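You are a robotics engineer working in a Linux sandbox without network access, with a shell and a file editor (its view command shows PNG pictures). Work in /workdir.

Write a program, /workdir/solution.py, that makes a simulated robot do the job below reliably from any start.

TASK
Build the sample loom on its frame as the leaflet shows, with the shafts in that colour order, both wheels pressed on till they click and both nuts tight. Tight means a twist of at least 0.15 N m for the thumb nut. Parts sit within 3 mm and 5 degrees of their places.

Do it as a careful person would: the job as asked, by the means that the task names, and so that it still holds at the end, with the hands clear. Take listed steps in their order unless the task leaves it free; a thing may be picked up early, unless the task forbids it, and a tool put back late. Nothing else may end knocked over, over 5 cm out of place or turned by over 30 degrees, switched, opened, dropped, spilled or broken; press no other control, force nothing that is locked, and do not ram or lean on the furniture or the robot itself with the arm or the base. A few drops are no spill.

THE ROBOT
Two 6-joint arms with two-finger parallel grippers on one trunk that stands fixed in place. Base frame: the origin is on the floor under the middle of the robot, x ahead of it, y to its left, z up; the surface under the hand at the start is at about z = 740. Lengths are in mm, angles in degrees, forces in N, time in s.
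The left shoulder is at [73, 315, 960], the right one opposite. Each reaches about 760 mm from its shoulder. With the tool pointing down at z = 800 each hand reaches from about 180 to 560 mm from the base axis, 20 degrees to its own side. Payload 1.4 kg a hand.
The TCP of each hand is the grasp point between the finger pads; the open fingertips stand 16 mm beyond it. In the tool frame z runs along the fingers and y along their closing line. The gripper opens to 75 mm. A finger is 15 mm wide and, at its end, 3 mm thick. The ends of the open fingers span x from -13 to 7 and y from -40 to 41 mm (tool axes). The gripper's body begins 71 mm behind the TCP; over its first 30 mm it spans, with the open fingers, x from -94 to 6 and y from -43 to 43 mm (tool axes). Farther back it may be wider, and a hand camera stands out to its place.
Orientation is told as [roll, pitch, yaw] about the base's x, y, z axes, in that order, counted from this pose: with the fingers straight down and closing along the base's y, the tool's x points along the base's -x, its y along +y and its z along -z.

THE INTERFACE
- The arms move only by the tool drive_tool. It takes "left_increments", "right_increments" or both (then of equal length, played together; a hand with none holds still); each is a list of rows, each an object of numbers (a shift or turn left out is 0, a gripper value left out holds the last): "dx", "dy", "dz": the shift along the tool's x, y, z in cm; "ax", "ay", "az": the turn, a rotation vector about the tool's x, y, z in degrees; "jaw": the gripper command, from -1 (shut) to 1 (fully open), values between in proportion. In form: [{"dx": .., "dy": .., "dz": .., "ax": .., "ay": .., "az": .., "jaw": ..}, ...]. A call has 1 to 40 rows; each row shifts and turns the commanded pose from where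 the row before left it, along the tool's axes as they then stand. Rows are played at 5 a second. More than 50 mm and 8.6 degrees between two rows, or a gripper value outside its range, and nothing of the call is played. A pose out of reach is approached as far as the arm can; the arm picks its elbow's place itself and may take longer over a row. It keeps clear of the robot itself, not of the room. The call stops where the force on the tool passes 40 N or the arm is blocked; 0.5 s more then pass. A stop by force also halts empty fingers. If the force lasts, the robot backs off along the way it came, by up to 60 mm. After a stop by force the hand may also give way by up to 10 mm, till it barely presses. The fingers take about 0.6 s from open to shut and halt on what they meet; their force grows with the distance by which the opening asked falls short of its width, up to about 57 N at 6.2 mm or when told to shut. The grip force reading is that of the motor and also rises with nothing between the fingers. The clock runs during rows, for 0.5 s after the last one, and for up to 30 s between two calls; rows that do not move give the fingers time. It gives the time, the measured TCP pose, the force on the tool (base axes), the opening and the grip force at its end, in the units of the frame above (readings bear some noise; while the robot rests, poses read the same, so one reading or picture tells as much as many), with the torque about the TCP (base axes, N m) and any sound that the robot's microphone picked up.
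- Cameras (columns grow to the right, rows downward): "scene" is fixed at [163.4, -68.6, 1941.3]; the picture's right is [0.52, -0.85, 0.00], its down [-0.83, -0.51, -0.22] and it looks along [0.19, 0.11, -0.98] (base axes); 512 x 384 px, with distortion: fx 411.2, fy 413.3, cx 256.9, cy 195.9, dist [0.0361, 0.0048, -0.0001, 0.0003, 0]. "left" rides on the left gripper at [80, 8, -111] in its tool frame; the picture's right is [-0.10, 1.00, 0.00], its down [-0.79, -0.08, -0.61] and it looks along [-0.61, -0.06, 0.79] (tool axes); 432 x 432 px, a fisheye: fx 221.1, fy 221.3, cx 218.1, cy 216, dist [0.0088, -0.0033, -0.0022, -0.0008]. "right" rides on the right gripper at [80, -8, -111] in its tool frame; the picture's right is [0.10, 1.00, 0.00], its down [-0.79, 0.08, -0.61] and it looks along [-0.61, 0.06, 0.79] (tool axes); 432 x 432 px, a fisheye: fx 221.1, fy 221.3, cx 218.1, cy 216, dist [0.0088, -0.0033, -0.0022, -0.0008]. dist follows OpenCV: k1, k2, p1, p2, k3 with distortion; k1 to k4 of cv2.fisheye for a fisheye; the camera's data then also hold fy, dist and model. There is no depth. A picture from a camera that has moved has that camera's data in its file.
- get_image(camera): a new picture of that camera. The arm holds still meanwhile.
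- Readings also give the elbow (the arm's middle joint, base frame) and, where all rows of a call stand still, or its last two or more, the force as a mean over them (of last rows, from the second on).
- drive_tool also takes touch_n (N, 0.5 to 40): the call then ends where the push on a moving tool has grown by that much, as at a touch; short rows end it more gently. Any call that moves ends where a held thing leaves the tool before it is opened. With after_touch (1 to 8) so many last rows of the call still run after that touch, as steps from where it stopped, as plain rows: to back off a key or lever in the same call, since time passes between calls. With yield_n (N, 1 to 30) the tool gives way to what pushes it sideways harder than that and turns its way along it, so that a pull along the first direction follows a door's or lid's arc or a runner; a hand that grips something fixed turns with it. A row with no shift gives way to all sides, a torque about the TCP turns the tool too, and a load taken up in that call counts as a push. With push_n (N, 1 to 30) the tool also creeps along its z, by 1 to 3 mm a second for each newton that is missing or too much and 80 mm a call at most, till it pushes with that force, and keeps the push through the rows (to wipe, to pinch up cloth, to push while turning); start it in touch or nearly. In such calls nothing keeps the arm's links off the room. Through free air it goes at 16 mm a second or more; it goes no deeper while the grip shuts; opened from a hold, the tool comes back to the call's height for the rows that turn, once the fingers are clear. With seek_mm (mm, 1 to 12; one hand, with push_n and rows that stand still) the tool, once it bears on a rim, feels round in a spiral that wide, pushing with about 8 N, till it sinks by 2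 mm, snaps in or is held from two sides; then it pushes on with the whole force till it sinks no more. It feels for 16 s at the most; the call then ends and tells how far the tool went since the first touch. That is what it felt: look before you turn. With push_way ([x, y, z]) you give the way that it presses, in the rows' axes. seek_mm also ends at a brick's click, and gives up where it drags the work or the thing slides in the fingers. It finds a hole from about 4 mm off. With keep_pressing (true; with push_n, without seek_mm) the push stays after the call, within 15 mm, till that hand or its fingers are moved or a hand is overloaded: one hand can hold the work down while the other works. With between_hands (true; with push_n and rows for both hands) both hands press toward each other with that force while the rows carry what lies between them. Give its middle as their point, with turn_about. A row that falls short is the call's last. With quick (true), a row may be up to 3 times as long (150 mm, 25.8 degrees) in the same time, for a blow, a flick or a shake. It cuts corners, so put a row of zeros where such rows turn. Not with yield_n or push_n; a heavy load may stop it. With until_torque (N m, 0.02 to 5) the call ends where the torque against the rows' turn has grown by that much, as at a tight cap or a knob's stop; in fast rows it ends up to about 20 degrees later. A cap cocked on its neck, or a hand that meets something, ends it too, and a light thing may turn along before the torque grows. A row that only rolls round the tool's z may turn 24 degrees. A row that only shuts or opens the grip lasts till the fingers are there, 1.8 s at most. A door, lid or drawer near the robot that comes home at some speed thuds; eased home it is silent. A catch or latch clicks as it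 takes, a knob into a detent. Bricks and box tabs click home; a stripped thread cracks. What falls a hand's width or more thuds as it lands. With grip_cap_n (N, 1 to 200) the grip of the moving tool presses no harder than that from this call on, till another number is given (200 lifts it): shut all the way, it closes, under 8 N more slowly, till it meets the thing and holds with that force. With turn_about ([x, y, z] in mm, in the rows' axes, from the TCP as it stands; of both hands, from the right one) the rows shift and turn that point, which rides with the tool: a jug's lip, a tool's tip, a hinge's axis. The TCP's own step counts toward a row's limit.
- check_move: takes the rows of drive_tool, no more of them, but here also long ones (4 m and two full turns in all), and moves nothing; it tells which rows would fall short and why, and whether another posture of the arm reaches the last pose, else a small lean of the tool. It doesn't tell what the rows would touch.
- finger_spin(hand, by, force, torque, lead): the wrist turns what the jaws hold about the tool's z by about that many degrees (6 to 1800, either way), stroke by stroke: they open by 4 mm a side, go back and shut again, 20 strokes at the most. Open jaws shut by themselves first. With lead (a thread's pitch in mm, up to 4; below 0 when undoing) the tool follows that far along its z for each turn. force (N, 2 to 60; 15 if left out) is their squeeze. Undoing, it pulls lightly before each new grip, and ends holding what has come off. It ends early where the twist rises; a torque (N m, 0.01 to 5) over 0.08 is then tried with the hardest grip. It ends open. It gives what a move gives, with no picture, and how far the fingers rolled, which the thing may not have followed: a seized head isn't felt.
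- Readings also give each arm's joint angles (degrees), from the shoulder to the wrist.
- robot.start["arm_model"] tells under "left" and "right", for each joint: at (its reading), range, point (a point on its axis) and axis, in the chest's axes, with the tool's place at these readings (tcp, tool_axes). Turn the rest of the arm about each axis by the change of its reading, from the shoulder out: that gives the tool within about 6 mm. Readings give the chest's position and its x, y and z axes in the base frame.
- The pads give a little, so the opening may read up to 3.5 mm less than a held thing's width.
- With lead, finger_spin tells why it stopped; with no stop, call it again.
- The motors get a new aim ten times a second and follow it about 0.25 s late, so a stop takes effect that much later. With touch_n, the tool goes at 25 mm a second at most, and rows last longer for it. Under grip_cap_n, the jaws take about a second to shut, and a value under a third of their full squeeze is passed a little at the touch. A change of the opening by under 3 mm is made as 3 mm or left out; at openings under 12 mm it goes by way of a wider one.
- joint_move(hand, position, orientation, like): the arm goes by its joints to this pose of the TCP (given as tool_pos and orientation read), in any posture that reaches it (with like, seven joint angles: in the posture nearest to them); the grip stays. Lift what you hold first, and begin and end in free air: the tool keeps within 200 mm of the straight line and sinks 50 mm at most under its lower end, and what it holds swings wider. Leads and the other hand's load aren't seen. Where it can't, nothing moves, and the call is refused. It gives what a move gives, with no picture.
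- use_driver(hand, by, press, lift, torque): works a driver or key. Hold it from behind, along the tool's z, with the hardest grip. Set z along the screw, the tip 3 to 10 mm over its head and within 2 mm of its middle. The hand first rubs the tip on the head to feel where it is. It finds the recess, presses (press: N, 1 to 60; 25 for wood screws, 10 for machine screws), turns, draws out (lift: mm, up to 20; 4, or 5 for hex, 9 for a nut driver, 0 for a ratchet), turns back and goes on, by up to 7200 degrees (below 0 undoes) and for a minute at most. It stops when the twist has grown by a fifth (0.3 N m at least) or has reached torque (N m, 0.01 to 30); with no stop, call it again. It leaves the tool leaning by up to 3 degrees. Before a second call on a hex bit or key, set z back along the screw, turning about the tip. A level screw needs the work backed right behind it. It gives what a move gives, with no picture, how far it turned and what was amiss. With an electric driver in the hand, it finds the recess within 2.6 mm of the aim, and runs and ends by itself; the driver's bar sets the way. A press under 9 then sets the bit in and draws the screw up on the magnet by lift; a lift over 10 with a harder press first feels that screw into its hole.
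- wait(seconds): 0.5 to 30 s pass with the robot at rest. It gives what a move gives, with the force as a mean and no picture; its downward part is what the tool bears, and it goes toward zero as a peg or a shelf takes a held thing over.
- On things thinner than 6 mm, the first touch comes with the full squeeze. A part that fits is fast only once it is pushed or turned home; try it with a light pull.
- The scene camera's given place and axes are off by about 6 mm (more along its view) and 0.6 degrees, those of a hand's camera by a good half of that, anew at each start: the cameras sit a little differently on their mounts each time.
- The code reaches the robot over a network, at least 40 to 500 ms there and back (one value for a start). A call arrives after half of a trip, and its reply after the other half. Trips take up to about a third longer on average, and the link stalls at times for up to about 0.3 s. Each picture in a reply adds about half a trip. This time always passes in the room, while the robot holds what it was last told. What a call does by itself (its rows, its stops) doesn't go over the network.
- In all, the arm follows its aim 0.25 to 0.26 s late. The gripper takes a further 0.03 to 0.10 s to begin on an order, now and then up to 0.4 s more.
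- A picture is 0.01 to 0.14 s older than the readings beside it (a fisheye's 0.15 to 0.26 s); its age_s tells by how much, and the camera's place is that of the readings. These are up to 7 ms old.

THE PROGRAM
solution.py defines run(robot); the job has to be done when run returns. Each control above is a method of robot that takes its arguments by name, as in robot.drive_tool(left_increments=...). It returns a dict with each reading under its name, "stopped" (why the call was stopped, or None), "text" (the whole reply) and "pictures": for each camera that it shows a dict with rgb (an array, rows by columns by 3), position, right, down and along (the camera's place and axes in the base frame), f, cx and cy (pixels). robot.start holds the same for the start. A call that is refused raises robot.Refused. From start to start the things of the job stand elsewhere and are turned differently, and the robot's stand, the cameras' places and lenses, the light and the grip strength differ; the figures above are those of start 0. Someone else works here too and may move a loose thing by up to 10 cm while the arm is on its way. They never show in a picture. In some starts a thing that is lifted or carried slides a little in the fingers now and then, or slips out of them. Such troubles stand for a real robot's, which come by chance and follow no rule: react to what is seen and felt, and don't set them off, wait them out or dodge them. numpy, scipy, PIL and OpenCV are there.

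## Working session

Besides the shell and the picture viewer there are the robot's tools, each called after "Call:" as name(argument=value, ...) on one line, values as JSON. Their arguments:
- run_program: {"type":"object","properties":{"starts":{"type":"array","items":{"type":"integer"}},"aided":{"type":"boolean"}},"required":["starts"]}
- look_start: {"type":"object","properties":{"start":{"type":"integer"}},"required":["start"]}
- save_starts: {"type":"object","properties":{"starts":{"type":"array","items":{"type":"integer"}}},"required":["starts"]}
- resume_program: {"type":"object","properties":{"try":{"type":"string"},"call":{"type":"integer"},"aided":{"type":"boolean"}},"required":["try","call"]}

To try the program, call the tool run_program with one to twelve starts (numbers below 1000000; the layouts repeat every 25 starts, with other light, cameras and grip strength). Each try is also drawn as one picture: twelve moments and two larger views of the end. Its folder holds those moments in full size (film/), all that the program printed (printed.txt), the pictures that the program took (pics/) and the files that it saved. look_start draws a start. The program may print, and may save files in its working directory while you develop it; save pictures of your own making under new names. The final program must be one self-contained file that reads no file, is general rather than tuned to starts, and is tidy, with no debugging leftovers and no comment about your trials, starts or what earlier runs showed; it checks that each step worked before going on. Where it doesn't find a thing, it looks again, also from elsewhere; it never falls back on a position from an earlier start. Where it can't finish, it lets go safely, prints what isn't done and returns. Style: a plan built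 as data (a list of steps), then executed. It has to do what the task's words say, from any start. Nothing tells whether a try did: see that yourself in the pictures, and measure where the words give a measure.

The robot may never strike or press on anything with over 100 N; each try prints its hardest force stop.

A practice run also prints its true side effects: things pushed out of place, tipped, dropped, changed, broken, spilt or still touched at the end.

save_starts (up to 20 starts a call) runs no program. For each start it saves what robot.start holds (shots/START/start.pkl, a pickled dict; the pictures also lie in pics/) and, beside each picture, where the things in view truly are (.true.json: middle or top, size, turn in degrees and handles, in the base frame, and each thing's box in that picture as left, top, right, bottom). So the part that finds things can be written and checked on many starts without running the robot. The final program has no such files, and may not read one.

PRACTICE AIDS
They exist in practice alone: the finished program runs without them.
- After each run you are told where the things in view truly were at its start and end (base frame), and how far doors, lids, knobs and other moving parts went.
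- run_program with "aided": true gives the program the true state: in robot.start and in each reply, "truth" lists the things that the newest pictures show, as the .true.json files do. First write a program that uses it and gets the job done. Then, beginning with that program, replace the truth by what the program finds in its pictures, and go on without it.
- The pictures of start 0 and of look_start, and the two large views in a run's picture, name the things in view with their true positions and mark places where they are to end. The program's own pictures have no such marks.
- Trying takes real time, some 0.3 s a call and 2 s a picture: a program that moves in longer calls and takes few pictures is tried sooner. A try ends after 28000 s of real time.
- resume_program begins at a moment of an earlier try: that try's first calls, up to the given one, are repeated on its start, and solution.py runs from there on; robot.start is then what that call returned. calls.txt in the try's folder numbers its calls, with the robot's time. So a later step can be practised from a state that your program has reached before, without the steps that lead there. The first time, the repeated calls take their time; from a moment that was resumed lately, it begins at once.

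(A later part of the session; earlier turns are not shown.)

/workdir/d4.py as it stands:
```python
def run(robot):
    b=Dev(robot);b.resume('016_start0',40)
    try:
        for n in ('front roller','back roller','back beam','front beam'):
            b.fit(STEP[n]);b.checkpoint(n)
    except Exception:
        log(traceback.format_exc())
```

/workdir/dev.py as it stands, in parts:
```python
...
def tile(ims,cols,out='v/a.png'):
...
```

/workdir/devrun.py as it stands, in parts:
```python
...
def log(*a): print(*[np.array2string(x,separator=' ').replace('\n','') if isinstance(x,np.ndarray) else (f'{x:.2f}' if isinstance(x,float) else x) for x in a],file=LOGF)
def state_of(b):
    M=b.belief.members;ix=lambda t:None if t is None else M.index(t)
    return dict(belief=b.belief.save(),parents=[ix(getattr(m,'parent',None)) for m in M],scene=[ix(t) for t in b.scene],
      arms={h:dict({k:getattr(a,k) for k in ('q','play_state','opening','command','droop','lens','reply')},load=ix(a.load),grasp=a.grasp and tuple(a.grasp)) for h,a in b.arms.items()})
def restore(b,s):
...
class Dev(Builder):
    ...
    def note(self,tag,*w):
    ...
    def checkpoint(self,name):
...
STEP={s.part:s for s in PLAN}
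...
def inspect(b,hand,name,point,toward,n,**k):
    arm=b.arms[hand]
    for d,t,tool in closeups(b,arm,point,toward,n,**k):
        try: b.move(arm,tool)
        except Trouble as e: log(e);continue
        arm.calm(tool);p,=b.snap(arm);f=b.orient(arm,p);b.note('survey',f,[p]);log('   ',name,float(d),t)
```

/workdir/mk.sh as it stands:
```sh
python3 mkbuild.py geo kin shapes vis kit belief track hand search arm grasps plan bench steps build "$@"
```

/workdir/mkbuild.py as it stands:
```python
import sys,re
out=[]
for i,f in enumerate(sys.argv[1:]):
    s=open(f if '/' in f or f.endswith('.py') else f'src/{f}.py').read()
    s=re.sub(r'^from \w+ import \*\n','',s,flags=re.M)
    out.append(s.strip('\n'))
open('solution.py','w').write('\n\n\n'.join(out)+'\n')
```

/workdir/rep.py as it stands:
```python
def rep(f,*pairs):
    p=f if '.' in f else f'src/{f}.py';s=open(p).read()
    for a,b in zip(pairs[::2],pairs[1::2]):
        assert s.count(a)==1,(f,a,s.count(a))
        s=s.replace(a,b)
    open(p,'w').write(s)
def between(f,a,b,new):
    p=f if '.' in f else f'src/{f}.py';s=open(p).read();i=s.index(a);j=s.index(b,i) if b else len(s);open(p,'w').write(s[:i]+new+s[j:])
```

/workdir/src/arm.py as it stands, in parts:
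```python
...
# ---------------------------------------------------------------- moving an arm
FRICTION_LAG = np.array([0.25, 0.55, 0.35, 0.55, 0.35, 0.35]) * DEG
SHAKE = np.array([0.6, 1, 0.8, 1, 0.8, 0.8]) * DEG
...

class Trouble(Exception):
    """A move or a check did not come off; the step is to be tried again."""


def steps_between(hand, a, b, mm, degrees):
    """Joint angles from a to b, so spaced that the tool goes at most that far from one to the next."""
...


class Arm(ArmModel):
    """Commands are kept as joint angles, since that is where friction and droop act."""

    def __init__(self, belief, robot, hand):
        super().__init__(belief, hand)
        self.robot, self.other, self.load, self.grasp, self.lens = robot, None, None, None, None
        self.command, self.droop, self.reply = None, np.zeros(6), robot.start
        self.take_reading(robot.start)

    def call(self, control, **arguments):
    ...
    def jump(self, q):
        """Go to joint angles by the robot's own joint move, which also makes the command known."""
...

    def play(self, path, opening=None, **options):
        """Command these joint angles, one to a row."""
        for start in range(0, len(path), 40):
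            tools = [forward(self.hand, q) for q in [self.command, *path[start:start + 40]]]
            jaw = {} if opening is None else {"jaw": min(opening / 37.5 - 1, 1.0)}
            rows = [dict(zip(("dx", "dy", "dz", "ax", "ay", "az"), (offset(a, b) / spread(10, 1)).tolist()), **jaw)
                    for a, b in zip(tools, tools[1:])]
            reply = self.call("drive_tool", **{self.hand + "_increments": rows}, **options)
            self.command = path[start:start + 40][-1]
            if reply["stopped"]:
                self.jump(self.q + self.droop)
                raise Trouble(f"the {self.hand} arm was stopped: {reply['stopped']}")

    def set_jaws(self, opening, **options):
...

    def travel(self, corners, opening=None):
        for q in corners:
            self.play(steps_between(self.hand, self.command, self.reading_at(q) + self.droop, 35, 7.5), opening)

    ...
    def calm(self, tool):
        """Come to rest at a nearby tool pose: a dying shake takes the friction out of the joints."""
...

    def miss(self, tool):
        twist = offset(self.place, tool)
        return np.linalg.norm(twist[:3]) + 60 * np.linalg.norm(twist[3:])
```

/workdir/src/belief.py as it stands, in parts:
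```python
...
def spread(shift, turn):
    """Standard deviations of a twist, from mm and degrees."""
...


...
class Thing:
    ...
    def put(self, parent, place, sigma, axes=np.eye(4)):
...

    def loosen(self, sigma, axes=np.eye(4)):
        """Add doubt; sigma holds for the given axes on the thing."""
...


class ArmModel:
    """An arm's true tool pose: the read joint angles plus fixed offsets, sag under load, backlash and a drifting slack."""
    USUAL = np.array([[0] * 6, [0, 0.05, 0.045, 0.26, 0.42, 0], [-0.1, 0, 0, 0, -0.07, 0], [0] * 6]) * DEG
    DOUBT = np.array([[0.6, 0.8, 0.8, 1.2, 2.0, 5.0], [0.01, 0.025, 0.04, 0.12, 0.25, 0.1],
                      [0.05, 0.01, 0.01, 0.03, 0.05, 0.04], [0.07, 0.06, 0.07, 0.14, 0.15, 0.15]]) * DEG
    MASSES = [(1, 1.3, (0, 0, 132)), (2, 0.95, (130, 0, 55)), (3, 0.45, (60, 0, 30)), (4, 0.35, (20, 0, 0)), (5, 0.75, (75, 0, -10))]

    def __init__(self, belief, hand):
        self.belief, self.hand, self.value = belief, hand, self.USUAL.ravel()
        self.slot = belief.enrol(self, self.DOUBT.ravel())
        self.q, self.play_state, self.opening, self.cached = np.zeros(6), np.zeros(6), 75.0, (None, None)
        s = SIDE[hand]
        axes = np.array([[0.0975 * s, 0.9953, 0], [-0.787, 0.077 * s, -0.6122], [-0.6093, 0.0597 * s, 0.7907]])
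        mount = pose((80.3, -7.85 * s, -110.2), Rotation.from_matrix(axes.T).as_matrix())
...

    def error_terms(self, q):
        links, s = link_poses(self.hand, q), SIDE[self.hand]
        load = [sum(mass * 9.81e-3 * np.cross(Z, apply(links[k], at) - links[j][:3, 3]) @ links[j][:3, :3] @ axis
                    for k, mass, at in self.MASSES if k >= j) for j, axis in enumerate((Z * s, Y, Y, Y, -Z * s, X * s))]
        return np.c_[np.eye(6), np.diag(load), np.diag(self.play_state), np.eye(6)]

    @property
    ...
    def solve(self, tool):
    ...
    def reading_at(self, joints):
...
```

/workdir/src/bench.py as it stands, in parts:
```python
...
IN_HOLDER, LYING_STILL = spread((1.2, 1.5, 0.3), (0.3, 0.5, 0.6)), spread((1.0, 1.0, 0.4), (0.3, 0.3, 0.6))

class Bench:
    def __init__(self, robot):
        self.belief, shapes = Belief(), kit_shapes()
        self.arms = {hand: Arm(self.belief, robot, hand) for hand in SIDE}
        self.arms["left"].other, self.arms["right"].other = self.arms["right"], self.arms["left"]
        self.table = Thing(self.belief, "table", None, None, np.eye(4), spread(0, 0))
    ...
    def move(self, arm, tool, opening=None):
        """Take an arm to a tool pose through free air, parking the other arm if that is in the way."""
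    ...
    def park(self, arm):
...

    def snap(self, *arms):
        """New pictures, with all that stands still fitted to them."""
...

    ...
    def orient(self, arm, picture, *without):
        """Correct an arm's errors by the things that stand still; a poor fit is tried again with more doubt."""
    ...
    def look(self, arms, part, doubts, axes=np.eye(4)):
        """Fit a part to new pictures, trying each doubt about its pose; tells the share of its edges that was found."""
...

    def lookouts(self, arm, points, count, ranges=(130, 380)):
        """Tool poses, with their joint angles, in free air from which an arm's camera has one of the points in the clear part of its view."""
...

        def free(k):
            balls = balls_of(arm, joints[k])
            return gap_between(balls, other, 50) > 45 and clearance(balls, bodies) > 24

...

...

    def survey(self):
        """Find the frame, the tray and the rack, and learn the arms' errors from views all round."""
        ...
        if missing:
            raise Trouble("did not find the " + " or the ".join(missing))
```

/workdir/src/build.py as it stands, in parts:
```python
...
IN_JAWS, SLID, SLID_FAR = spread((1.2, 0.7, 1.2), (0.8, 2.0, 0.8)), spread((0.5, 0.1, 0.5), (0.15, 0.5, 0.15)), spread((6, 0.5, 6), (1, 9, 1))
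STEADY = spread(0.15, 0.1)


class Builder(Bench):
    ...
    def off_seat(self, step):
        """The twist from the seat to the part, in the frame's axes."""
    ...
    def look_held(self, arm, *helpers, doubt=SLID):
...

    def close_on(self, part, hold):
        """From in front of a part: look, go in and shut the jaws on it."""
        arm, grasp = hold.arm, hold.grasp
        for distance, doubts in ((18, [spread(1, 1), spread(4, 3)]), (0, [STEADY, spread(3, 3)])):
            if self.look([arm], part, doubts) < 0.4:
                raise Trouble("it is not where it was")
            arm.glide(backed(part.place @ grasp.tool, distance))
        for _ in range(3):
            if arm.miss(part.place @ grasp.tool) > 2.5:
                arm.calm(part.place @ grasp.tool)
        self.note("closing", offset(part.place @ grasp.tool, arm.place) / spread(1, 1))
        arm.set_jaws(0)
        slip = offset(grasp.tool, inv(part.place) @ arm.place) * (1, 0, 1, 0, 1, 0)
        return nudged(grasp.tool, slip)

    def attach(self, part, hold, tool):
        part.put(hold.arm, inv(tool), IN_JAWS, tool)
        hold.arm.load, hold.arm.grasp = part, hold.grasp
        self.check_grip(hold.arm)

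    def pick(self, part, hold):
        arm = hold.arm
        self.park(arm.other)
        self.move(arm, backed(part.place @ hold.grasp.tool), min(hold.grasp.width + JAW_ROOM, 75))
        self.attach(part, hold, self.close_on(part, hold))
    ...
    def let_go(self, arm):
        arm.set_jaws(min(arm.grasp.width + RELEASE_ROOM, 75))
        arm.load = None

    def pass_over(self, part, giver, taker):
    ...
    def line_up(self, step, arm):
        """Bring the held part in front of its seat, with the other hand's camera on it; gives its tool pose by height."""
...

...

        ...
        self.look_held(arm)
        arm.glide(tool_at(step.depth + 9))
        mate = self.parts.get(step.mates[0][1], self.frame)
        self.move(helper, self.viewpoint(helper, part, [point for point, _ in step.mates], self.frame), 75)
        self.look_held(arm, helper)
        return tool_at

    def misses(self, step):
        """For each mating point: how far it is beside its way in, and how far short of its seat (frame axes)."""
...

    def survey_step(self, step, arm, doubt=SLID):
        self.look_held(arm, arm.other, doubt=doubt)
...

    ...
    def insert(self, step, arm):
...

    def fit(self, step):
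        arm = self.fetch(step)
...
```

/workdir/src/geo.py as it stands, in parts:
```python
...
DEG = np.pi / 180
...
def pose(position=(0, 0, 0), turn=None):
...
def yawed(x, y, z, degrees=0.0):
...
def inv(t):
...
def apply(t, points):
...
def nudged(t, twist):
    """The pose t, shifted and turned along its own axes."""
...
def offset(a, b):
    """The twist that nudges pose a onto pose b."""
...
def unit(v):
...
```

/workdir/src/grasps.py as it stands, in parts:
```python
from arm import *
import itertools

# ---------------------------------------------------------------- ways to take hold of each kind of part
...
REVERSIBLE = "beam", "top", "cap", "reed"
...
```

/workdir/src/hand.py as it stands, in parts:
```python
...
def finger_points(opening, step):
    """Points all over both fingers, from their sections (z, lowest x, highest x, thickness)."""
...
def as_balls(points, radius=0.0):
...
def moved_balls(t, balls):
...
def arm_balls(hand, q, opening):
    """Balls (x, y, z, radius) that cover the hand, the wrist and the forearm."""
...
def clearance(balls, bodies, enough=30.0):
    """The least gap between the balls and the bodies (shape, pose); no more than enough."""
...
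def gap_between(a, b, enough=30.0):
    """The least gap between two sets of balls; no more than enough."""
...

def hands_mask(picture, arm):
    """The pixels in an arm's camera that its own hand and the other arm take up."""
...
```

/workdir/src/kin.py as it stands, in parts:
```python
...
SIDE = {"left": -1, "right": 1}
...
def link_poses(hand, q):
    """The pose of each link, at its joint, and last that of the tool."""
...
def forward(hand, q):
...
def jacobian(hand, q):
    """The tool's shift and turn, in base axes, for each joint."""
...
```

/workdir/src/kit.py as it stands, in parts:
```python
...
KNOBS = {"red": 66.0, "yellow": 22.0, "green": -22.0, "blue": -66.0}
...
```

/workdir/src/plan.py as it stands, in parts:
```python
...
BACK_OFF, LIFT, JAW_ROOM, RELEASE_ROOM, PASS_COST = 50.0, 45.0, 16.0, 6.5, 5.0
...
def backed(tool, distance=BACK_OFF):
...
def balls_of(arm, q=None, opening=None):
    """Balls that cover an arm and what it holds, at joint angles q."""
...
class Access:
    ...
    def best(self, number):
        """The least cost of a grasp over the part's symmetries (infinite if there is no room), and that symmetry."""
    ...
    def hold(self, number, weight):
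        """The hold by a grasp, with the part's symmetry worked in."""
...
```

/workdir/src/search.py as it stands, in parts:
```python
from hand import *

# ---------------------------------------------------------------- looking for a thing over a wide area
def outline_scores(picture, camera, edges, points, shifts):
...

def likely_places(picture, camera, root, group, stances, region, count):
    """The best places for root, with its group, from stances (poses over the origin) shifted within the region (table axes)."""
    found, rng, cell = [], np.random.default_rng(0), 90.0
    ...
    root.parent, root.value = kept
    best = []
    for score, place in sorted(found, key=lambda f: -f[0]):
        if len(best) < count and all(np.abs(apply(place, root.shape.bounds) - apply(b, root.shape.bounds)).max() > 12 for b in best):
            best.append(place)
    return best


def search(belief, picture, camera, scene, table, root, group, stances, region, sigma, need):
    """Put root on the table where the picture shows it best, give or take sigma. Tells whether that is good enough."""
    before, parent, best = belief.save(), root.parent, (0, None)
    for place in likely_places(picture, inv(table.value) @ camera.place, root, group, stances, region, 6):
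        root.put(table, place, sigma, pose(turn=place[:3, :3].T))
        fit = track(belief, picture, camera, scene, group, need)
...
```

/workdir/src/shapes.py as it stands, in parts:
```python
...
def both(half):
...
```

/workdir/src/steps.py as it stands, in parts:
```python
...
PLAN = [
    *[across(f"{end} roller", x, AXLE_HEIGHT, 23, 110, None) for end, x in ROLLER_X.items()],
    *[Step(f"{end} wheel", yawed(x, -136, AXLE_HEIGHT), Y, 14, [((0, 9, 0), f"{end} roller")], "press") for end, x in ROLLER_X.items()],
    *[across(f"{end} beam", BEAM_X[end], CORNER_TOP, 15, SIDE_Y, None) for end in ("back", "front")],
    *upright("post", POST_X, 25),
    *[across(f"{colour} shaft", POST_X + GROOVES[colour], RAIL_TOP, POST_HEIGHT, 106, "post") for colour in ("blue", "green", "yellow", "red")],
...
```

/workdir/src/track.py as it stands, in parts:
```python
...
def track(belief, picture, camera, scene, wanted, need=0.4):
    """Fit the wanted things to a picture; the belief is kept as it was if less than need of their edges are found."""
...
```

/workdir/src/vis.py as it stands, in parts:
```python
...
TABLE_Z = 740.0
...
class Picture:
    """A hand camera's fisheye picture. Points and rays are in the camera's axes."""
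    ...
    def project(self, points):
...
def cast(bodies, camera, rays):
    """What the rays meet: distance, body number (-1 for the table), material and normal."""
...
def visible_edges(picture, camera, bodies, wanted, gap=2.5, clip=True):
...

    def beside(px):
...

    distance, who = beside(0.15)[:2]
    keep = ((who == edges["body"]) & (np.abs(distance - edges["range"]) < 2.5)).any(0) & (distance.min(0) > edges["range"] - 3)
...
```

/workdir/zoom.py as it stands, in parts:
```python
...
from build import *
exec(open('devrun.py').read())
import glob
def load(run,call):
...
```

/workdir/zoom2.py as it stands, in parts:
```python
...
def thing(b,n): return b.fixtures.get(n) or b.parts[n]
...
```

View /workdir/v/a.png

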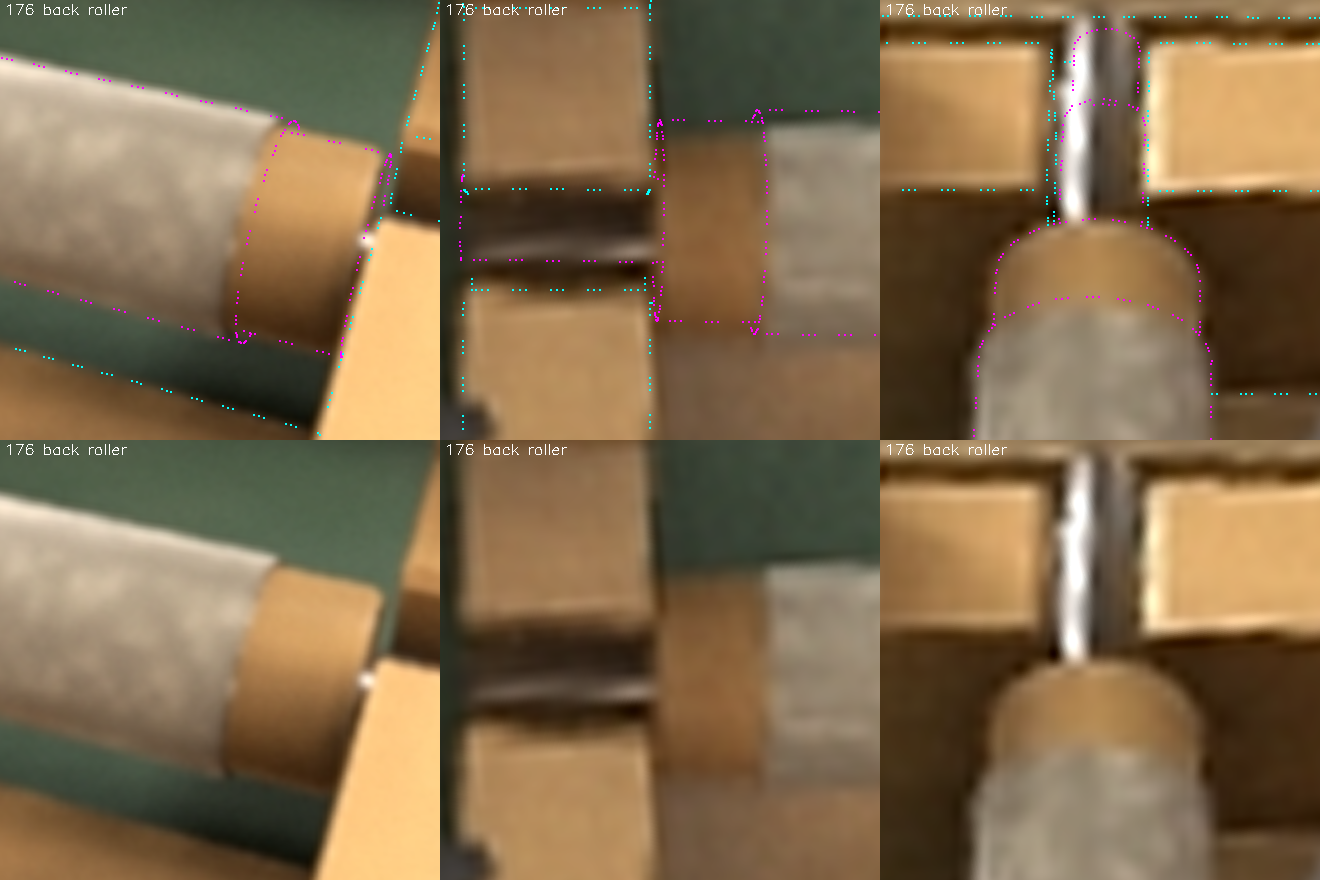

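```bash
cd /workdir; cat > /tmp/f.py <<'EOF'
import sys; sys.path.insert(0,'.')
from zoom2 import *
np.set_printoptions(precision=2,suppress=True,linewidth=200)
for call,name in ((110,'front roller'),(116,'front roller'),(170,'back roller'),(176,'back roller')):
  for k in (0,1):
    for mode in ('asis','free'):
        b,arms=load('018',call);a=arms[k];part=b.parts[name];pic=Picture(a.lens,functools.partial(hands_mask,arm=a))
        c0=inv(b.frame.place)@a.camera.place
        f=b.orient(a,pic,part)
        if mode=='free':
            part.put(b.frame,STEP[name].seat,spread((2,2,.01),(.01,.01,1)))
            a.camera.loosen(spread(3,1));f=track(b.belief,pic,a.camera,b.scene,[b.frame],0.1)
        else: part.put(b.frame,STEP[name].seat,spread((2,2,2),(1,.01,1)))
        g=track(b.belief,pic,a.camera,b.scene,[part],0.1)
        sd=np.sqrt(np.diag(b.belief.cov)[part.slot])/spread(1,1)
        print(call,a.hand,mode,b.off_seat(STEP[name])/spread(1,1),'sd',sd,round(f.share,2),round(g.share,2),int(g.seen),'cam',offset(c0,inv(b.frame.place)@a.camera.place)/spread(1,1))
EOF
python3 /tmp/f.py
```

```text
110 right asis [ 0.48  0.88  0.81  0.15 -0.   -0.43] sd [0.7  0.29 1.18 0.68 0.01 0.44] 0.55 0.83 37 cam [-0.06  0.11 -0.05 -0.01 -0.04 -0.05]
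110 right free [ 0.69  0.66  0.    0.    0.   -0.45] sd [0.42 0.31 0.01 0.01 0.01 0.28] 0.57 0.83 37 cam [ 0.31 -0.05 -0.05 -0.03 -0.1  -0.17]
110 left asis [-0.6  -2.29 -0.14  0.96 -0.   -0.83] sd [1.07 0.97 1.07 0.45 0.01 0.5 ] 0.56 0.67 32 cam [-0.01  0.03  0.06 -0.01 -0.01 -0.  ]
110 left free [-0.    0.52 -0.    0.   -0.   -0.01] sd [0.54 0.99 0.01 0.01 0.01 0.36] 0.54 0.6 32 cam [-0.92 -0.75  0.18 -0.13  0.08  0.18]
116 right asis [ 1.05  0.19 -1.08 -0.73  0.   -0.56] sd [0.42 0.27 0.74 0.45 0.01 0.26] 0.56 0.87 66 cam [-0.09 -0.83  0.02  0.24  0.02  0.07]
116 right free [ 1.05  0.23 -0.   -0.    0.   -0.3 ] sd [0.28 0.33 0.01 0.01 0.01 0.16] 0.59 0.76 66 cam [-1.08 -0.36 -0.04  0.28  0.18  0.21]
116 left asis [-0.54 -2.43  0.02  1.04  0.   -0.8 ] sd [1.06 0.94 1.08 0.45 0.01 0.5 ] 0.54 0.63 35 cam [ 0.02  0.01  0.02  0.   -0.01  0.  ]
116 left free [-0.18  0.37 -0.    0.   -0.    0.18] sd [0.55 1.03 0.01 0.01 0.01 0.37] 0.53 0.57 35 cam [-0.42 -0.39  0.16 -0.05  0.02  0.13]
170 right asis [ 1.09  0.83  0.15 -0.54  0.   -0.74] sd [0.5  0.37 0.58 0.36 0.01 0.3 ] 0.72 0.92 33 cam [-0.25  0.06 -0.22  0.04  0.01 -0.04]
170 right free [ 1.35  0.94  0.   -0.   -0.   -0.28] sd [0.38 0.4  0.01 0.01 0.01 0.26] 0.74 0.88 34 cam [ 0.05  0.11 -0.55 -0.06 -0.16 -0.15]
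170 left asis [ 1.42 -1.45 -3.16  0.95 -0.   -0.5 ] sd [0.46 0.46 1.37 0.7  0.01 0.24] 0.77 0.96 32 cam [ 0.05  0.02 -0.08  0.01 -0.    0.  ]
170 left free [ 1.28 -1.22 -0.    0.    0.   -0.62] sd [0.47 0.44 0.01 0.01 0.01 0.22] 0.77 0.8 38 cam [ 1.22  0.76 -1.28  0.09 -0.22 -0.08]
176 right asis [ 0.55  0.16  0.74 -0.43  0.   -0.82] sd [0.62 0.51 0.74 0.38 0.01 0.34] 0.64 0.88 47 cam [-0.11 -0.47 -0.7   0.25 -0.19 -0.05]
176 right free [ 1.12  0.61  0.   -0.   -0.   -0.43] sd [0.31 0.44 0.01 0.01 0.01 0.21] 0.64 0.88 47 cam [ 0.51 -0.48 -0.99  0.21 -0.43 -0.13]
176 left asis [ 1.73 -1.29 -3.06  1.03  0.   -0.69] sd [0.44 0.46 1.37 0.71 0.01 0.22] 0.78 0.89 35 cam [ 0.07 -0.01 -0.05  0.   -0.01 -0.  ]
176 left free [ 1.57 -0.87 -0.    0.   -0.   -0.71] sd [0.48 0.45 0.01 0.01 0.01 0.23] 0.8 0.74 36 cam [ 1.31  0.77 -1.1   0.09 -0.24 -0.09]
```

```bash
cd /workdir; cat > /tmp/k.py <<'EOF'
import sys; sys.path.insert(0,'src')
from build import *
import glob,pickle
np.set_printoptions(precision=2,suppress=True,linewidth=200)
class R: start=pickle.load(open('shots/3/start.pkl','rb'))
b=Builder(R);D=[];T=[];S=[];G=[]
for f in glob.glob('runs/01[1-6]*/o/*.pkl'):
    s,hs=pickle.load(open(f,'rb'))
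    if int(f[-8:-4])>45 and '016' not in f: continue
    for h,a in s['arms'].items():
        if h in hs:
            D.append((a['command']-a['q'])/DEG);T.append(np.diag(b.arms[h].error_terms(a['q'])[:,6:12]));S.append(a['play_state']);G.append(f.split('/')[1]+h[0])
D,T,S,G=map(np.array,(D,T,S,G));print(len(D))
for j in range(6):
    A=np.c_[S[:,j],S[:,j]*np.abs(T[:,j]),T[:,j],np.ones(len(D))];k=np.linalg.lstsq(A,D[:,j],rcond=None)[0];r=D[:,j]-A@k
    print(j,k,np.std(r).round(2),np.percentile(T[:,j],[5,50,95]))
    print('    ',np.array([np.mean((r*S[:,j])[G==g]) for g in np.unique(G)]))
    print('    ',np.array([np.mean((r)[G==g]) for g in np.unique(G)]))
for q in ([47.4,29.9,84.9,65.1,90,-42.6],[19.6,7,116.2,6.8,89.7,-0.3]): print(np.diag(b.arms['right'].error_terms(np.array(q)*DEG)[:,6:12]))
EOF
python3 /tmp/k.py
```

```text
41
0 [0.25 0.   0.   0.  ] 0.33 [0. 0. 0.]
     [-0.   -0.01 -0.43 -0.14  0.05  0.03]
     [ 0.   -0.06  0.43 -0.16  0.    0.07]
1 [ 0.67 -0.05 -0.    0.13] 0.37 [3.23 7.4  9.98]
     [ 0.19  0.   -0.4  -0.6   0.03 -0.06]
     [ 0.18 -0.01 -0.44 -0.6   0.03 -0.03]
2 [-2.39  0.5  -0.52  2.63] 0.52 [4.22 5.4  5.8 ]
     [ 0.17 -0.21  0.04 -0.09  0.13 -0.2 ]
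     [-0.12 -0.17  0.04 -0.12  0.08  0.25]
3 [ 0.5  -0.27  0.14  0.02] 0.49 [-0.1   0.56  1.09]
     [ 0.07 -0.03  0.2  -0.5   0.08 -0.13]
     [ 0.03  0.18 -0.2  -0.25 -0.06 -0.05]
4 [0.41 2.74 2.02 0.12] 0.23 [-0.31  0.01  0.47]
     [-0.    0.02 -0.09 -0.41  0.07 -0.04]
     [ 0.17 -0.1   0.12 -0.1  -0.   -0.05]
5 [  0.52 -14.12  -4.76   0.04] 0.33 [-0.05 -0.    0.04]
     [ 0.03  0.08 -0.03 -0.34  0.03 -0.12]
     [ 0.01 -0.09 -0.13  0.16 -0.01  0.11]
[ 0.    9.23  5.16  0.08 -0.05  0.  ]
[0.   7.23 6.24 1.33 0.   0.  ]
```

```bash
cd /workdir; cat > /tmp/e.py <<'EOF'
from rep import *
rep('vis','beside(0.15)[:2]','beside(0.05)[:2]')
rep('belief','''    def error_terms(self, q):
        links, s = link_poses(self.hand, q), SIDE[self.hand]
        load = [sum(mass * 9.81e-3 * np.cross(Z, apply(links[k], at) - links[j][:3, 3]) @ links[j][:3, :3] @ axis
                    for k, mass, at in self.MASSES if k >= j) for j, axis in enumerate((Z * s, Y, Y, Y, -Z * s, X * s))]
        return np.c_[np.eye(6), np.diag(load), np.diag(self.play_state), np.eye(6)]
''','''    def burden(self, q):
        """The torque (N m) of the arm's own weight on each joint."""
        links, s = np.array(link_poses(self.hand, q)[:6]), SIDE[self.hand]
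        axes = np.einsum("nij,nj->ni", links[:, :3, :3], [Z * s, Y, Y, Y, -Z * s, X * s])
        levers = (np.einsum("nij,nj->ni", links[:, :3, :3], self.MASSES[:, 1:]) + links[:, :3, 3]) - links[:, None, :3, 3]
        moments = (np.triu(np.tile(self.MASSES[:, 0], (6, 1)))[..., None] * levers).sum(1) * 9.81e-3
        return moments[:, 0] * axes[:, 1] - moments[:, 1] * axes[:, 0]

    def error_terms(self, q):
        return np.c_[np.eye(6), np.diag(self.burden(q)), np.diag(self.play_state), np.eye(6)]
''','''MASSES = [(1, 1.3, (0, 0, 132)), (2, 0.95, (130, 0, 55)), (3, 0.45, (60, 0, 30)), (4, 0.35, (20, 0, 0)), (5, 0.75, (75, 0, -10))]''',
'''MASSES = np.array([(0, 0, 0, 0), (1.3, 0, 0, 132), (0.95, 130, 0, 55), (0.45, 60, 0, 30), (0.35, 20, 0, 0), (0.75, 75, 0, -10)])''')
between('arm','FRICTION_LAG =','class Trouble','''STIFFNESS = np.array([80, 80, 80, 10, 10, 10]) * 1000.0
FRICTION_LAG, LAG_PER_NM = np.array([[0.2, 0.1, 0.6, 0.5, 0.3, 0.3], [0, 0.06, 0, 0.28, 0.3, 0]]) * DEG
WEIGHTS = {"roller": 1.3, "wheel": 0.35, "beam": 0.6, "post": 1.5, "top": 0.9, "nut": 0.4, "arm": 0.35, "reed": 0.5, "cap": 0.8,
           **dict.fromkeys(KNOBS, 0.5)}


''')
rep('arm','self.command, self.droop, self.reply = None, np.zeros(6), robot.start','self.command, self.trim, self.reply = None, np.zeros(6), robot.start',
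'self.jump(self.q + self.droop)','self.jump(self.q + self.sag(self.joints))',
'since that is where friction and droop act','since that is where friction and sag act')
between('arm','    def travel(','    def miss(','''    def strain(self, joints, point, force):
        """How far the joints are to be commanded beyond where they stand to put a force on a point (tool axes)."""
        turn = forward(self.hand, joints)[:3, :3]
        return jacobian(self.hand, joints).T @ np.r_[force, np.cross(turn @ point, force)] / STIFFNESS

    def sag(self, joints):
        if self.load is None:
            return np.zeros(6)
        return self.strain(joints, apply(self.load.value, self.load.shape.skin.mean(0)), Z * WEIGHTS[self.load.kind])

    def aim(self, joints):
        """The command that would hold these true joint angles if there were no friction."""
        return self.reading_at(joints) + self.sag(joints)

    def lag(self):
        return FRICTION_LAG + LAG_PER_NM * np.abs(self.burden(self.q))

    def relax(self):
        self.play([self.q + self.sag(self.joints)])

    def travel(self, corners, opening=None):
        self.trim = np.zeros(6)
        for q in corners:
            self.play(steps_between(self.hand, self.command, self.aim(q), 35, 7.5), opening)

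    def line(self, start, end, mm):
        """Commands along the straight line from one tool pose to another."""
        twist = offset(start, end)
        count = int(max(np.linalg.norm(twist[:3]) / mm, np.linalg.norm(twist[3:]) / DEG / (mm / 2.5))) + 1
        joints, margin = self.solve(np.array([nudged(start, twist * part) for part in np.linspace(0, 1, count + 1)]))
        if margin[1:].min() < 0.3:
            raise Trouble(f"a straight move is out of the {self.hand} arm's reach")
        return np.array([self.aim(q) for q in joints])

    def follow(self, path, **options):
        self.play(steps_between(self.hand, self.command, path[0], 10, 4)[:-1] + list(path), **options)

    def glide(self, tool, mm=6.0, opening=None):
        """Go straight to a tool pose, leading each joint by its friction."""
        path = self.line(self.place, tool, mm)
        heading = np.tanh(np.diff(path, axis=0) * len(path) / (0.3 * DEG))
        self.follow(path[1:] + self.lag() * heading, opening=opening)

    def stroke(self, start, end, learn=0.0):
        """Run from one tool pose to another with every joint sliding, which lands far more exactly than creeping does.

        In free air, a share (learn) of the miss is kept to trim the next stroke."""
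        path, lag = self.line(start, end, 2.5), self.lag()
        heading = np.where(path[-1] > path[0], 1, -1)
        run_up = heading * np.maximum(2 * lag + 0.4 * DEG - np.abs(path[min(6, len(path) - 1)] - path[0]), 0)
        ramp = np.clip(1 - np.arange(-1, len(path)) / 6, 0, 1)[:, None]
        self.follow(np.vstack([path[:1], path]) + lag * heading + self.trim - run_up * ramp)
        self.trim = self.trim + learn * (path[-1] - self.aim(self.joints))

''')
between('build','    def close_on(','    def attach(','''    def close_on(self, part, hold):
        """From in front of a part: look, go in and shut the jaws on it. Gives the tool's pose on the part."""
        arm, grasp = hold.arm, hold.grasp

        def tool_at(distance):
            return backed(part.place @ grasp.tool, distance)

        for doubts in ([spread(1, 1), spread(4, 3)], [STEADY, spread(3, 3)]):
            if self.look([arm], part, doubts) < 0.4:
                raise Trouble("it is not where it was")
            if len(doubts) and arm.miss(tool_at(24)) > 4:
                arm.stroke(tool_at(BACK_OFF), tool_at(24), 0.7)
        for _ in range(3):
            arm.stroke(tool_at(38), tool_at(0))
            miss = offset(tool_at(0), arm.place)
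            self.note("closing", miss / spread(1, 1), arm.trim / DEG)
            if np.linalg.norm(miss[:3] * (1, 1, 0.7)) < 3.5:
                break
            arm.glide(backed(arm.place, 30))
            arm.stroke(tool_at(BACK_OFF), tool_at(24), 0.7)
        arm.set_jaws(0)
        return nudged(grasp.tool, miss * (1, 0, 1, 0, 1, 0))

''')
rep('build','if len(doubts) and arm.miss','if arm.miss')
between('build','    def survey_step(','    def fit(','''    def gauge(self, step, arm, doubt=SLID):
        self.look_held(arm, arm.other, doubt=doubt)
        aside, heights = self.misses(step)
        self.note("   at", aside[:, :2] if step.way[2] else aside, heights, np.array(arm.reply[arm.hand + "_mean force"]), arm.trim / DEG)
        return np.linalg.norm(aside, axis=1).max(), heights

    def enter(self, step, arm, tool_at):
        """Rehearse the stroke just short of the way in, then carry it through; try again if the part rides on the rim."""
        rng, mouth = np.random.default_rng(0), step.depth
        for attempt in range(10):
            for learn in (0.7, 0.5, 0.4):
                arm.stroke(tool_at(mouth + 27), tool_at(mouth + 5), learn)
                if self.gauge(step, arm, STEADY)[0] < 1.6:
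                    break
            scatter = rng.normal(size=6) * spread(0.8, 0.35) * min(attempt // 2, 1.5)
            self.note("enter")
            arm.stroke(nudged(tool_at(mouth + 24), scatter), nudged(tool_at(mouth - 10), scatter))
            heights = self.gauge(step, arm)[1]
            if heights.max() < mouth - 4.5:
                return heights
            arm.glide(tool_at(mouth + 8))
        raise Trouble("it would not go in")

    def insert(self, step, arm):
        tool_at = self.line_up(step, arm)
        heights = self.enter(step, arm, tool_at)
        while heights.max() > 40:
            arm.glide(tool_at(max(heights.max() - 60, 15)), 3.5)
            before, heights = heights, self.gauge(step, arm)[1]
            if heights.max() > before.max() - 8:
                raise Trouble("it jams on the way in")
        for attempt in range(4):
            self.note("home")
            arm.glide(tool_at(-3 - 5 * attempt), 2.5)
            if self.gauge(step, arm)[1].max() < 2.0:
                break

    def release(self, step, arm):
        part = arm.load
        arm.relax()
        part.put(self.frame, inv(self.frame.place) @ part.place, LYING_STILL)
        self.let_go(arm)
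        arm.glide(backed(arm.place, 35))
        self.look([arm, arm.other], part, [STEADY, spread(3, 2)])
        self.note("released", self.off_seat(step) / spread(1, 1))

''')
rep('build','''        arm.set_jaws(min(arm.grasp.width + RELEASE_ROOM, 75))
        arm.load = None''','''        arm.load = None
        arm.play([arm.command, arm.q, arm.q], min(arm.grasp.width + RELEASE_ROOM, 75))''',
'''        arm.glide(tool_at(step.depth + 9))
        mate = self.parts.get(step.mates[0][1], self.frame)
''','''        arm.glide(tool_at(step.depth + 8))
''','''        self.look_held(arm, helper)
        return tool_at''','''        return tool_at''')
rep('devrun.py',"'command','droop',","'command','trim',",'arm.calm(tool);','')
EOF
PYTHONPATH=. python3 /tmp/e.py; sh mk.sh devrun.py d4.py; python3 - <<'EOF'
import sys; sys.path.insert(0,'/workdir/src')
from build import *
import pickle
class R: start=pickle.load(open('/workdir/shots/3/start.pkl','rb'))
b=Builder(R)
for q in ([47.4,29.9,84.9,65.1,90,-42.6],[19.6,7,116.2,6.8,89.7,-0.3]): print(b.arms['right'].burden(np.array(q)*DEG).round(2))
EOF
```

```text
[ 0.    9.23  5.16  0.08 -0.05  0.  ]
[0.   7.23 6.24 1.33 0.   0.  ]
```

```bash
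cd /workdir; python3 - <<'EOF'
import json,glob
for s in range(25):
    try: T=[t for c in ('scene','left','right') for t in json.load(open(f'shots/{s}/pics/000_{c}.true.json'))['things']]
    except Exception as e: continue
    c=min([t['centre'] for t in T if t['name']=='cross beam']);r=[t for t in T if t['name']=='reed'][0];tp=[t for t in T if t['name']=='castle top']
    names=set(t['name'] for t in T)-{'cross beam','reed','castle top','heddle shaft','castle post','beater arm','apron roller','beater cap','ratchet wheel'}
    print(s,c[:2],'rack',r['centre'][:2],r['yaw']+90,'top',[ (round(t['centre'][0]-c[0]),round(t['centre'][1]-c[1]),t['centre'][2],t['yaw'],t['tilt']) for t in tp[:1]],[(t['name'],t['centre']) for t in T if t['name'] in names])
EOF
```

```text
0 [406.0, -330.0] rack [294.0, 327.0] 0.0 top [(178, 0, 764.0, -90.0, 0)] []
1 [456.0, -380.0] rack [355.0, 294.0] -3.0 top [(178, 0, 764.0, -90.0, 0)] []
2 [456.0, -430.0] rack [333.0, 222.0] -2.0 top [(178, 0, 764.0, -90.0, 0)] []
3 [404.0, -445.0] rack [284.0, 240.0] -1.0 top [(178, 0, 764.0, -90.0, 0)] []
4 [356.0, -430.0] rack [224.0, 228.0] -1.0 top [(178, 0, 764.0, -90.0, 0)] []
5 [406.0, -430.0] rack [283.0, 224.0] 1.0 top [(264, 1, 756.0, 177.0, 4)] []
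6 [406.0, -380.0] rack [282.0, 279.0] 0.0 top [(178, 0, 764.0, -90.0, 0)] []
7 [406.0, -480.0] rack [271.0, 166.0] 1.0 top [(178, 0, 764.0, -90.0, 0)] []
8 [406.0, -380.0] rack [281.0, 267.0] 1.0 top [(178, 0, 764.0, -90.0, 0)] []
9 [406.0, -480.0] rack [294.0, 177.0] 1.0 top [(270, 38, 756.0, 178.0, 4)] []
10 [356.0, -330.0] rack [244.0, 327.0] 0.0 top [(178, 0, 764.0, -90.0, 0)] []
11 [456.0, -480.0] rack [342.0, 174.0] -1.0 top [(178, 0, 764.0, -90.0, 0)] []
12 [406.0, -530.0] rack [283.0, 128.0] 2.0 top [(178, 0, 764.0, -90.0, 0)] []
13 [452.0, -469.0] rack [343.0, 180.0] -2.0 top [(178, -2, 764.0, -91.0, 0)] [('thumb nut', [521.0, 34.0, 756.0]), ('thumb nut', [521.0, 34.0, 756.0]), ('thumb nut', [521.0, 34.0, 756.0])]
14 [456.0, -380.0] rack [328.0, 274.0] -2.0 top [(178, 0, 764.0, -90.0, 0)] []
15 [456.0, -480.0] rack [329.0, 184.0] 1.0 top [(178, 0, 764.0, -90.0, 0)] []
16 [406.0, -480.0] rack [282.0, 192.0] -3.0 top [(178, 0, 764.0, -90.0, 0)] []
17 [453.0, -437.0] rack [362.0, 210.0] 0.0 top [(177, -2, 764.0, -91.0, 0)] []
18 [356.0, -430.0] rack [244.0, 227.0] 0.0 top [(178, 0, 764.0, -90.0, 0)] []
19 [356.0, -380.0] rack [237.0, 290.0] -3.0 top [(275, 28, 757.0, 166.0, 5)] []
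20 [406.0, -430.0] rack [285.0, 217.0] 1.0 top [(178, 0, 764.0, -90.0, 0)] []
21 [406.0, -480.0] rack [292.0, 172.0] 0.0 top [(264, 20, 756.0, -5.0, 4)] []
22 [406.0, -330.0] rack [289.0, 315.0] 0.0 top [(178, 0, 764.0, -90.0, 0)] []
23 [456.0, -430.0] rack [339.0, 220.0] 0.0 top [(178, 0, 764.0, -90.0, 0)] []
24 [356.0, -480.0] rack [238.0, 171.0] -2.0 top [(178, 0, 764.0, -90.0, 0)] []
```

```bash
cd /workdir; cat > /tmp/e.py <<'EOF'
from rep import *
rep('search','''def likely_places(picture, camera, root, group, stances, region, count):
    """The best places for root, with its group, from stances (poses over the origin) shifted within the region (table axes)."""''',
'''def likely_places(picture, camera, root, group, stances, region):
    """Places for root, with its group, best first, from stances (poses over the origin) shifted within the region (table axes)."""''',
'''    best = []
    for score, place in sorted(found, key=lambda f: -f[0]):
        if len(best) < count and all(np.abs(apply(place, root.shape.bounds) - apply(b, root.shape.bounds)).max() > 12 for b in best):
            best.append(place)
    return best
''','''    corners = []
    for score, place in sorted(found, key=lambda f: -f[0]):
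        if all(np.abs(apply(place, root.shape.bounds) - other).max() > 12 for other in corners):
            corners.append(apply(place, root.shape.bounds))
            yield place
''','''    for place in likely_places(picture, inv(table.value) @ camera.place, root, group, stances, region, 6):
''','''    others = [(thing.shape, thing.place) for thing in scene if thing not in group and thing.kind not in ("tray", "rack")]
    places = likely_places(picture, inv(table.value) @ camera.place, root, group, stances, region)
    for place in itertools.islice((p for p in places if clearance(as_balls(apply(table.value @ p, root.shape.skin), -4), others) > 0), 6):
''','from hand import *\n','from hand import *\nimport itertools\n')
rep('grasps','import itertools\n','')
rep('bench','''    def survey(self):''','''    def shown(self, arm, tool, points):
        """How well (0 if not at all) each point would show in an arm's camera from a tool pose."""
        camera = tool @ arm.camera.value
        local, picture = apply(inv(camera), points), Picture(arm.lens, functools.partial(own_hand_mask, arm=arm))
        ranges = np.linalg.norm(local, axis=1)
        free = cast([(t.shape, t.place) for t in self.scene], camera, unit(local))[0] > ranges - 12
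        return free * (picture.clearance(picture.project(local)) > 12) * np.minimum(300 * (camera[2, 3] - points[:, 2]) / ranges ** 2, 1)

    def go_and_see(self, points, weights, avoid=None):
        """Move the arm whose camera can show these points best, not from a place to avoid. Gives the arm and how well each shows."""
        views = [(arm, tool, self.shown(arm, tool, points)) for arm in self.arms.values() if arm.load is None
                 for tool, _ in self.lookouts(arm, points, 25, (180, 380), False)
                 if avoid is None or np.linalg.norm((tool @ arm.camera.value)[:3, 3] - avoid) > 130]
        if not views:
            raise Trouble("found no place to look from")
        arm, tool, shown = max(views, key=lambda view: view[2] @ weights)
        self.make_room(arm, tool)
        self.move(arm, tool, 75)
        return arm, shown

    def confirm(self, part, avoid, doubt):
        """Look at a part from a new side; tells whether it is there."""
        points = apply(part.place, part.shape.skin[::len(part.shape.skin) // 30 + 1])
        return self.look([self.go_and_see(points, np.ones(len(points)), avoid)[0]], part, [STEADY, doubt]) > 0.55

    def find(self, part, centre, reach, stances, views=4):
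        """Search round a point (table axes) for a part that is not where it should be."""
        self.scene = [thing for thing in self.scene if thing is not part]
        region = np.array(centre)[:2, None] + both(reach)
        points = apply(self.table.place, [(x, y, TABLE_Z + 18) for x in np.linspace(*region[0], 8) for y in np.linspace(*region[1], 8)])
        weights = np.ones(len(points))
        for _ in range(views):
            arm, shown = self.go_and_see(points, weights)
            weights *= 1 - 0.9 * shown
            picture, = self.snap(arm)
            self.orient(arm, picture)
            found = search(self.belief, picture, arm.camera, self.scene + [part], self.table, part, [part], stances, region, ON_SOMETHING, 0.55)
            self.note("found", part, [picture])
            if found:
                self.scene.append(part)
                if self.confirm(part, arm.camera.place[:3, 3], spread(3, 2)):
                    return True
                self.scene.remove(part)
        return False

    def find_strays(self):
        """The castle top and the nuts are not always in their holders."""
        for part in self.parts.values():
            if part not in self.scene:
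                self.scene.append(part)
                if not self.confirm(part, None, spread((6, 6, 2), 1)):
                    self.find(part, (inv(self.table.place) @ part.place)[:3, 3], 135, upright_stances(part))

    def survey(self):''',
'''    def lookouts(self, arm, points, count, ranges=(130, 380)):''','''    def lookouts(self, arm, points, count, ranges=(130, 380), beside_other=True):''',
'return gap_between(balls, other, 50) > 45 and','return (not beside_other or gap_between(balls, other, 50) > 45) and',
'''    def snap(self, *arms):''','''    def make_room(self, arm, tool):
        """Park the other arm unless it is well clear of this arm's way to a pose."""
        way = np.linspace(arm.joints, arm.solve(tool)[0], 6)
        if min(gap_between(balls_of(arm, q), balls_of(arm.other), 90) for q in way) < 80:
            self.park(arm.other)

    def snap(self, *arms):''',
'''

class Bench:''','''ON_SOMETHING, STEADY = spread((5, 5, 6), (3, 3, 5)), spread(0.15, 0.1)


def upright_stances(part):
    turns = [0] if part.kind == "nut" else range(0, 180 if part.kind in REVERSIBLE else 360, 8)
    return [yawed(0, 0, TABLE_Z + 6 - part.shape.bounds[0, 2], a) for a in turns]


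class Bench:''','''            raise Trouble("did not find the " + " or the ".join(missing))
''','''            raise Trouble("did not find the " + " or the ".join(missing))
        self.find_strays()
''')
rep('build','STEADY = spread(0.15, 0.1)\n','')
between('hand','def hands_mask(','','''def outline_mask(picture, outlines):
    mask = np.zeros(picture.rgb.shape[:2], np.uint8)
    for points in outlines:
        if (points[:, 2] > 0).any():
            cv2.fillConvexPoly(mask, cv2.convexHull(np.round(picture.project(points[points[:, 2] > 0])).astype(np.int32)), 1)
    return cv2.dilate(mask, np.ones((7, 7))) > 0


def own_hand_mask(picture, arm):
    palm = np.array([(x, y, z) for x in (-92, 7) for y in np.linspace(-48, 48, 9) for z in (-68, -110)])
    return outline_mask(picture, [apply(inv(arm.camera.value), points) for points in (*finger_points(arm.opening, 15), palm)])


def hands_mask(picture, arm):
    """The pixels in an arm's camera that its own hand and the other arm take up."""
    other, to_camera = arm.other, inv(arm.camera.place)
    outlines = [apply(to_camera @ other.place, points) for points in finger_points(other.opening, 15)]
    balls = moved_balls(to_camera, arm_balls(other.hand, other.joints, 0))
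    outlines += [ball[:3] + ball[3] * unit(np.mgrid[-1:2, -1:2, -1:2].reshape(3, -1).T) for ball in balls[balls[:, 3] > 0]]
    return own_hand_mask(picture, arm) | outline_mask(picture, outlines)
''')
rep('bench','''    def shown(self, arm, tool, points):''','''    def shown(self, arm, picture, tool, points):''',
'''        local, picture = apply(inv(camera), points), Picture(arm.lens, functools.partial(own_hand_mask, arm=arm))
''','''        local = apply(inv(camera), points)
''','''        views = [(arm, tool, self.shown(arm, tool, points)) for arm in self.arms.values() if arm.load is None
''','''        pictures = {arm: Picture(arm.lens, functools.partial(own_hand_mask, arm=arm)) for arm in self.arms.values() if arm.load is None}
        views = [(arm, tool, self.shown(arm, picture, tool, points)) for arm, picture in pictures.items()
''')
EOF
PYTHONPATH=. python3 /tmp/e.py
cat > d6.py <<'EOF'
def run(robot):
    b=Dev(robot);s=int(os.getcwd().split('start')[-1])
    words={25:['beam'],55:['post','shaft','top'],75:['beater','reed'],103:['roller','beam']}[s]
    try:
        b.survey();b.checkpoint('survey')
        log(*[(n,(inv(b.fixtures[f].place)@b.parts[n].place)[:3,3].round().tolist()) for n,f in (('castle top','tray'),('left nut','rack'),('right nut','rack')) if b.parts[n] in b.scene])
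        for st in PLAN:
            if any(w in st.part for w in words): b.fit(st);b.checkpoint(st.part)
    except Exception:
        log(traceback.format_exc())
EOF
sh mk.sh devrun.py d6.py; python3 -c "import solution"
```

```text
(no output)
```

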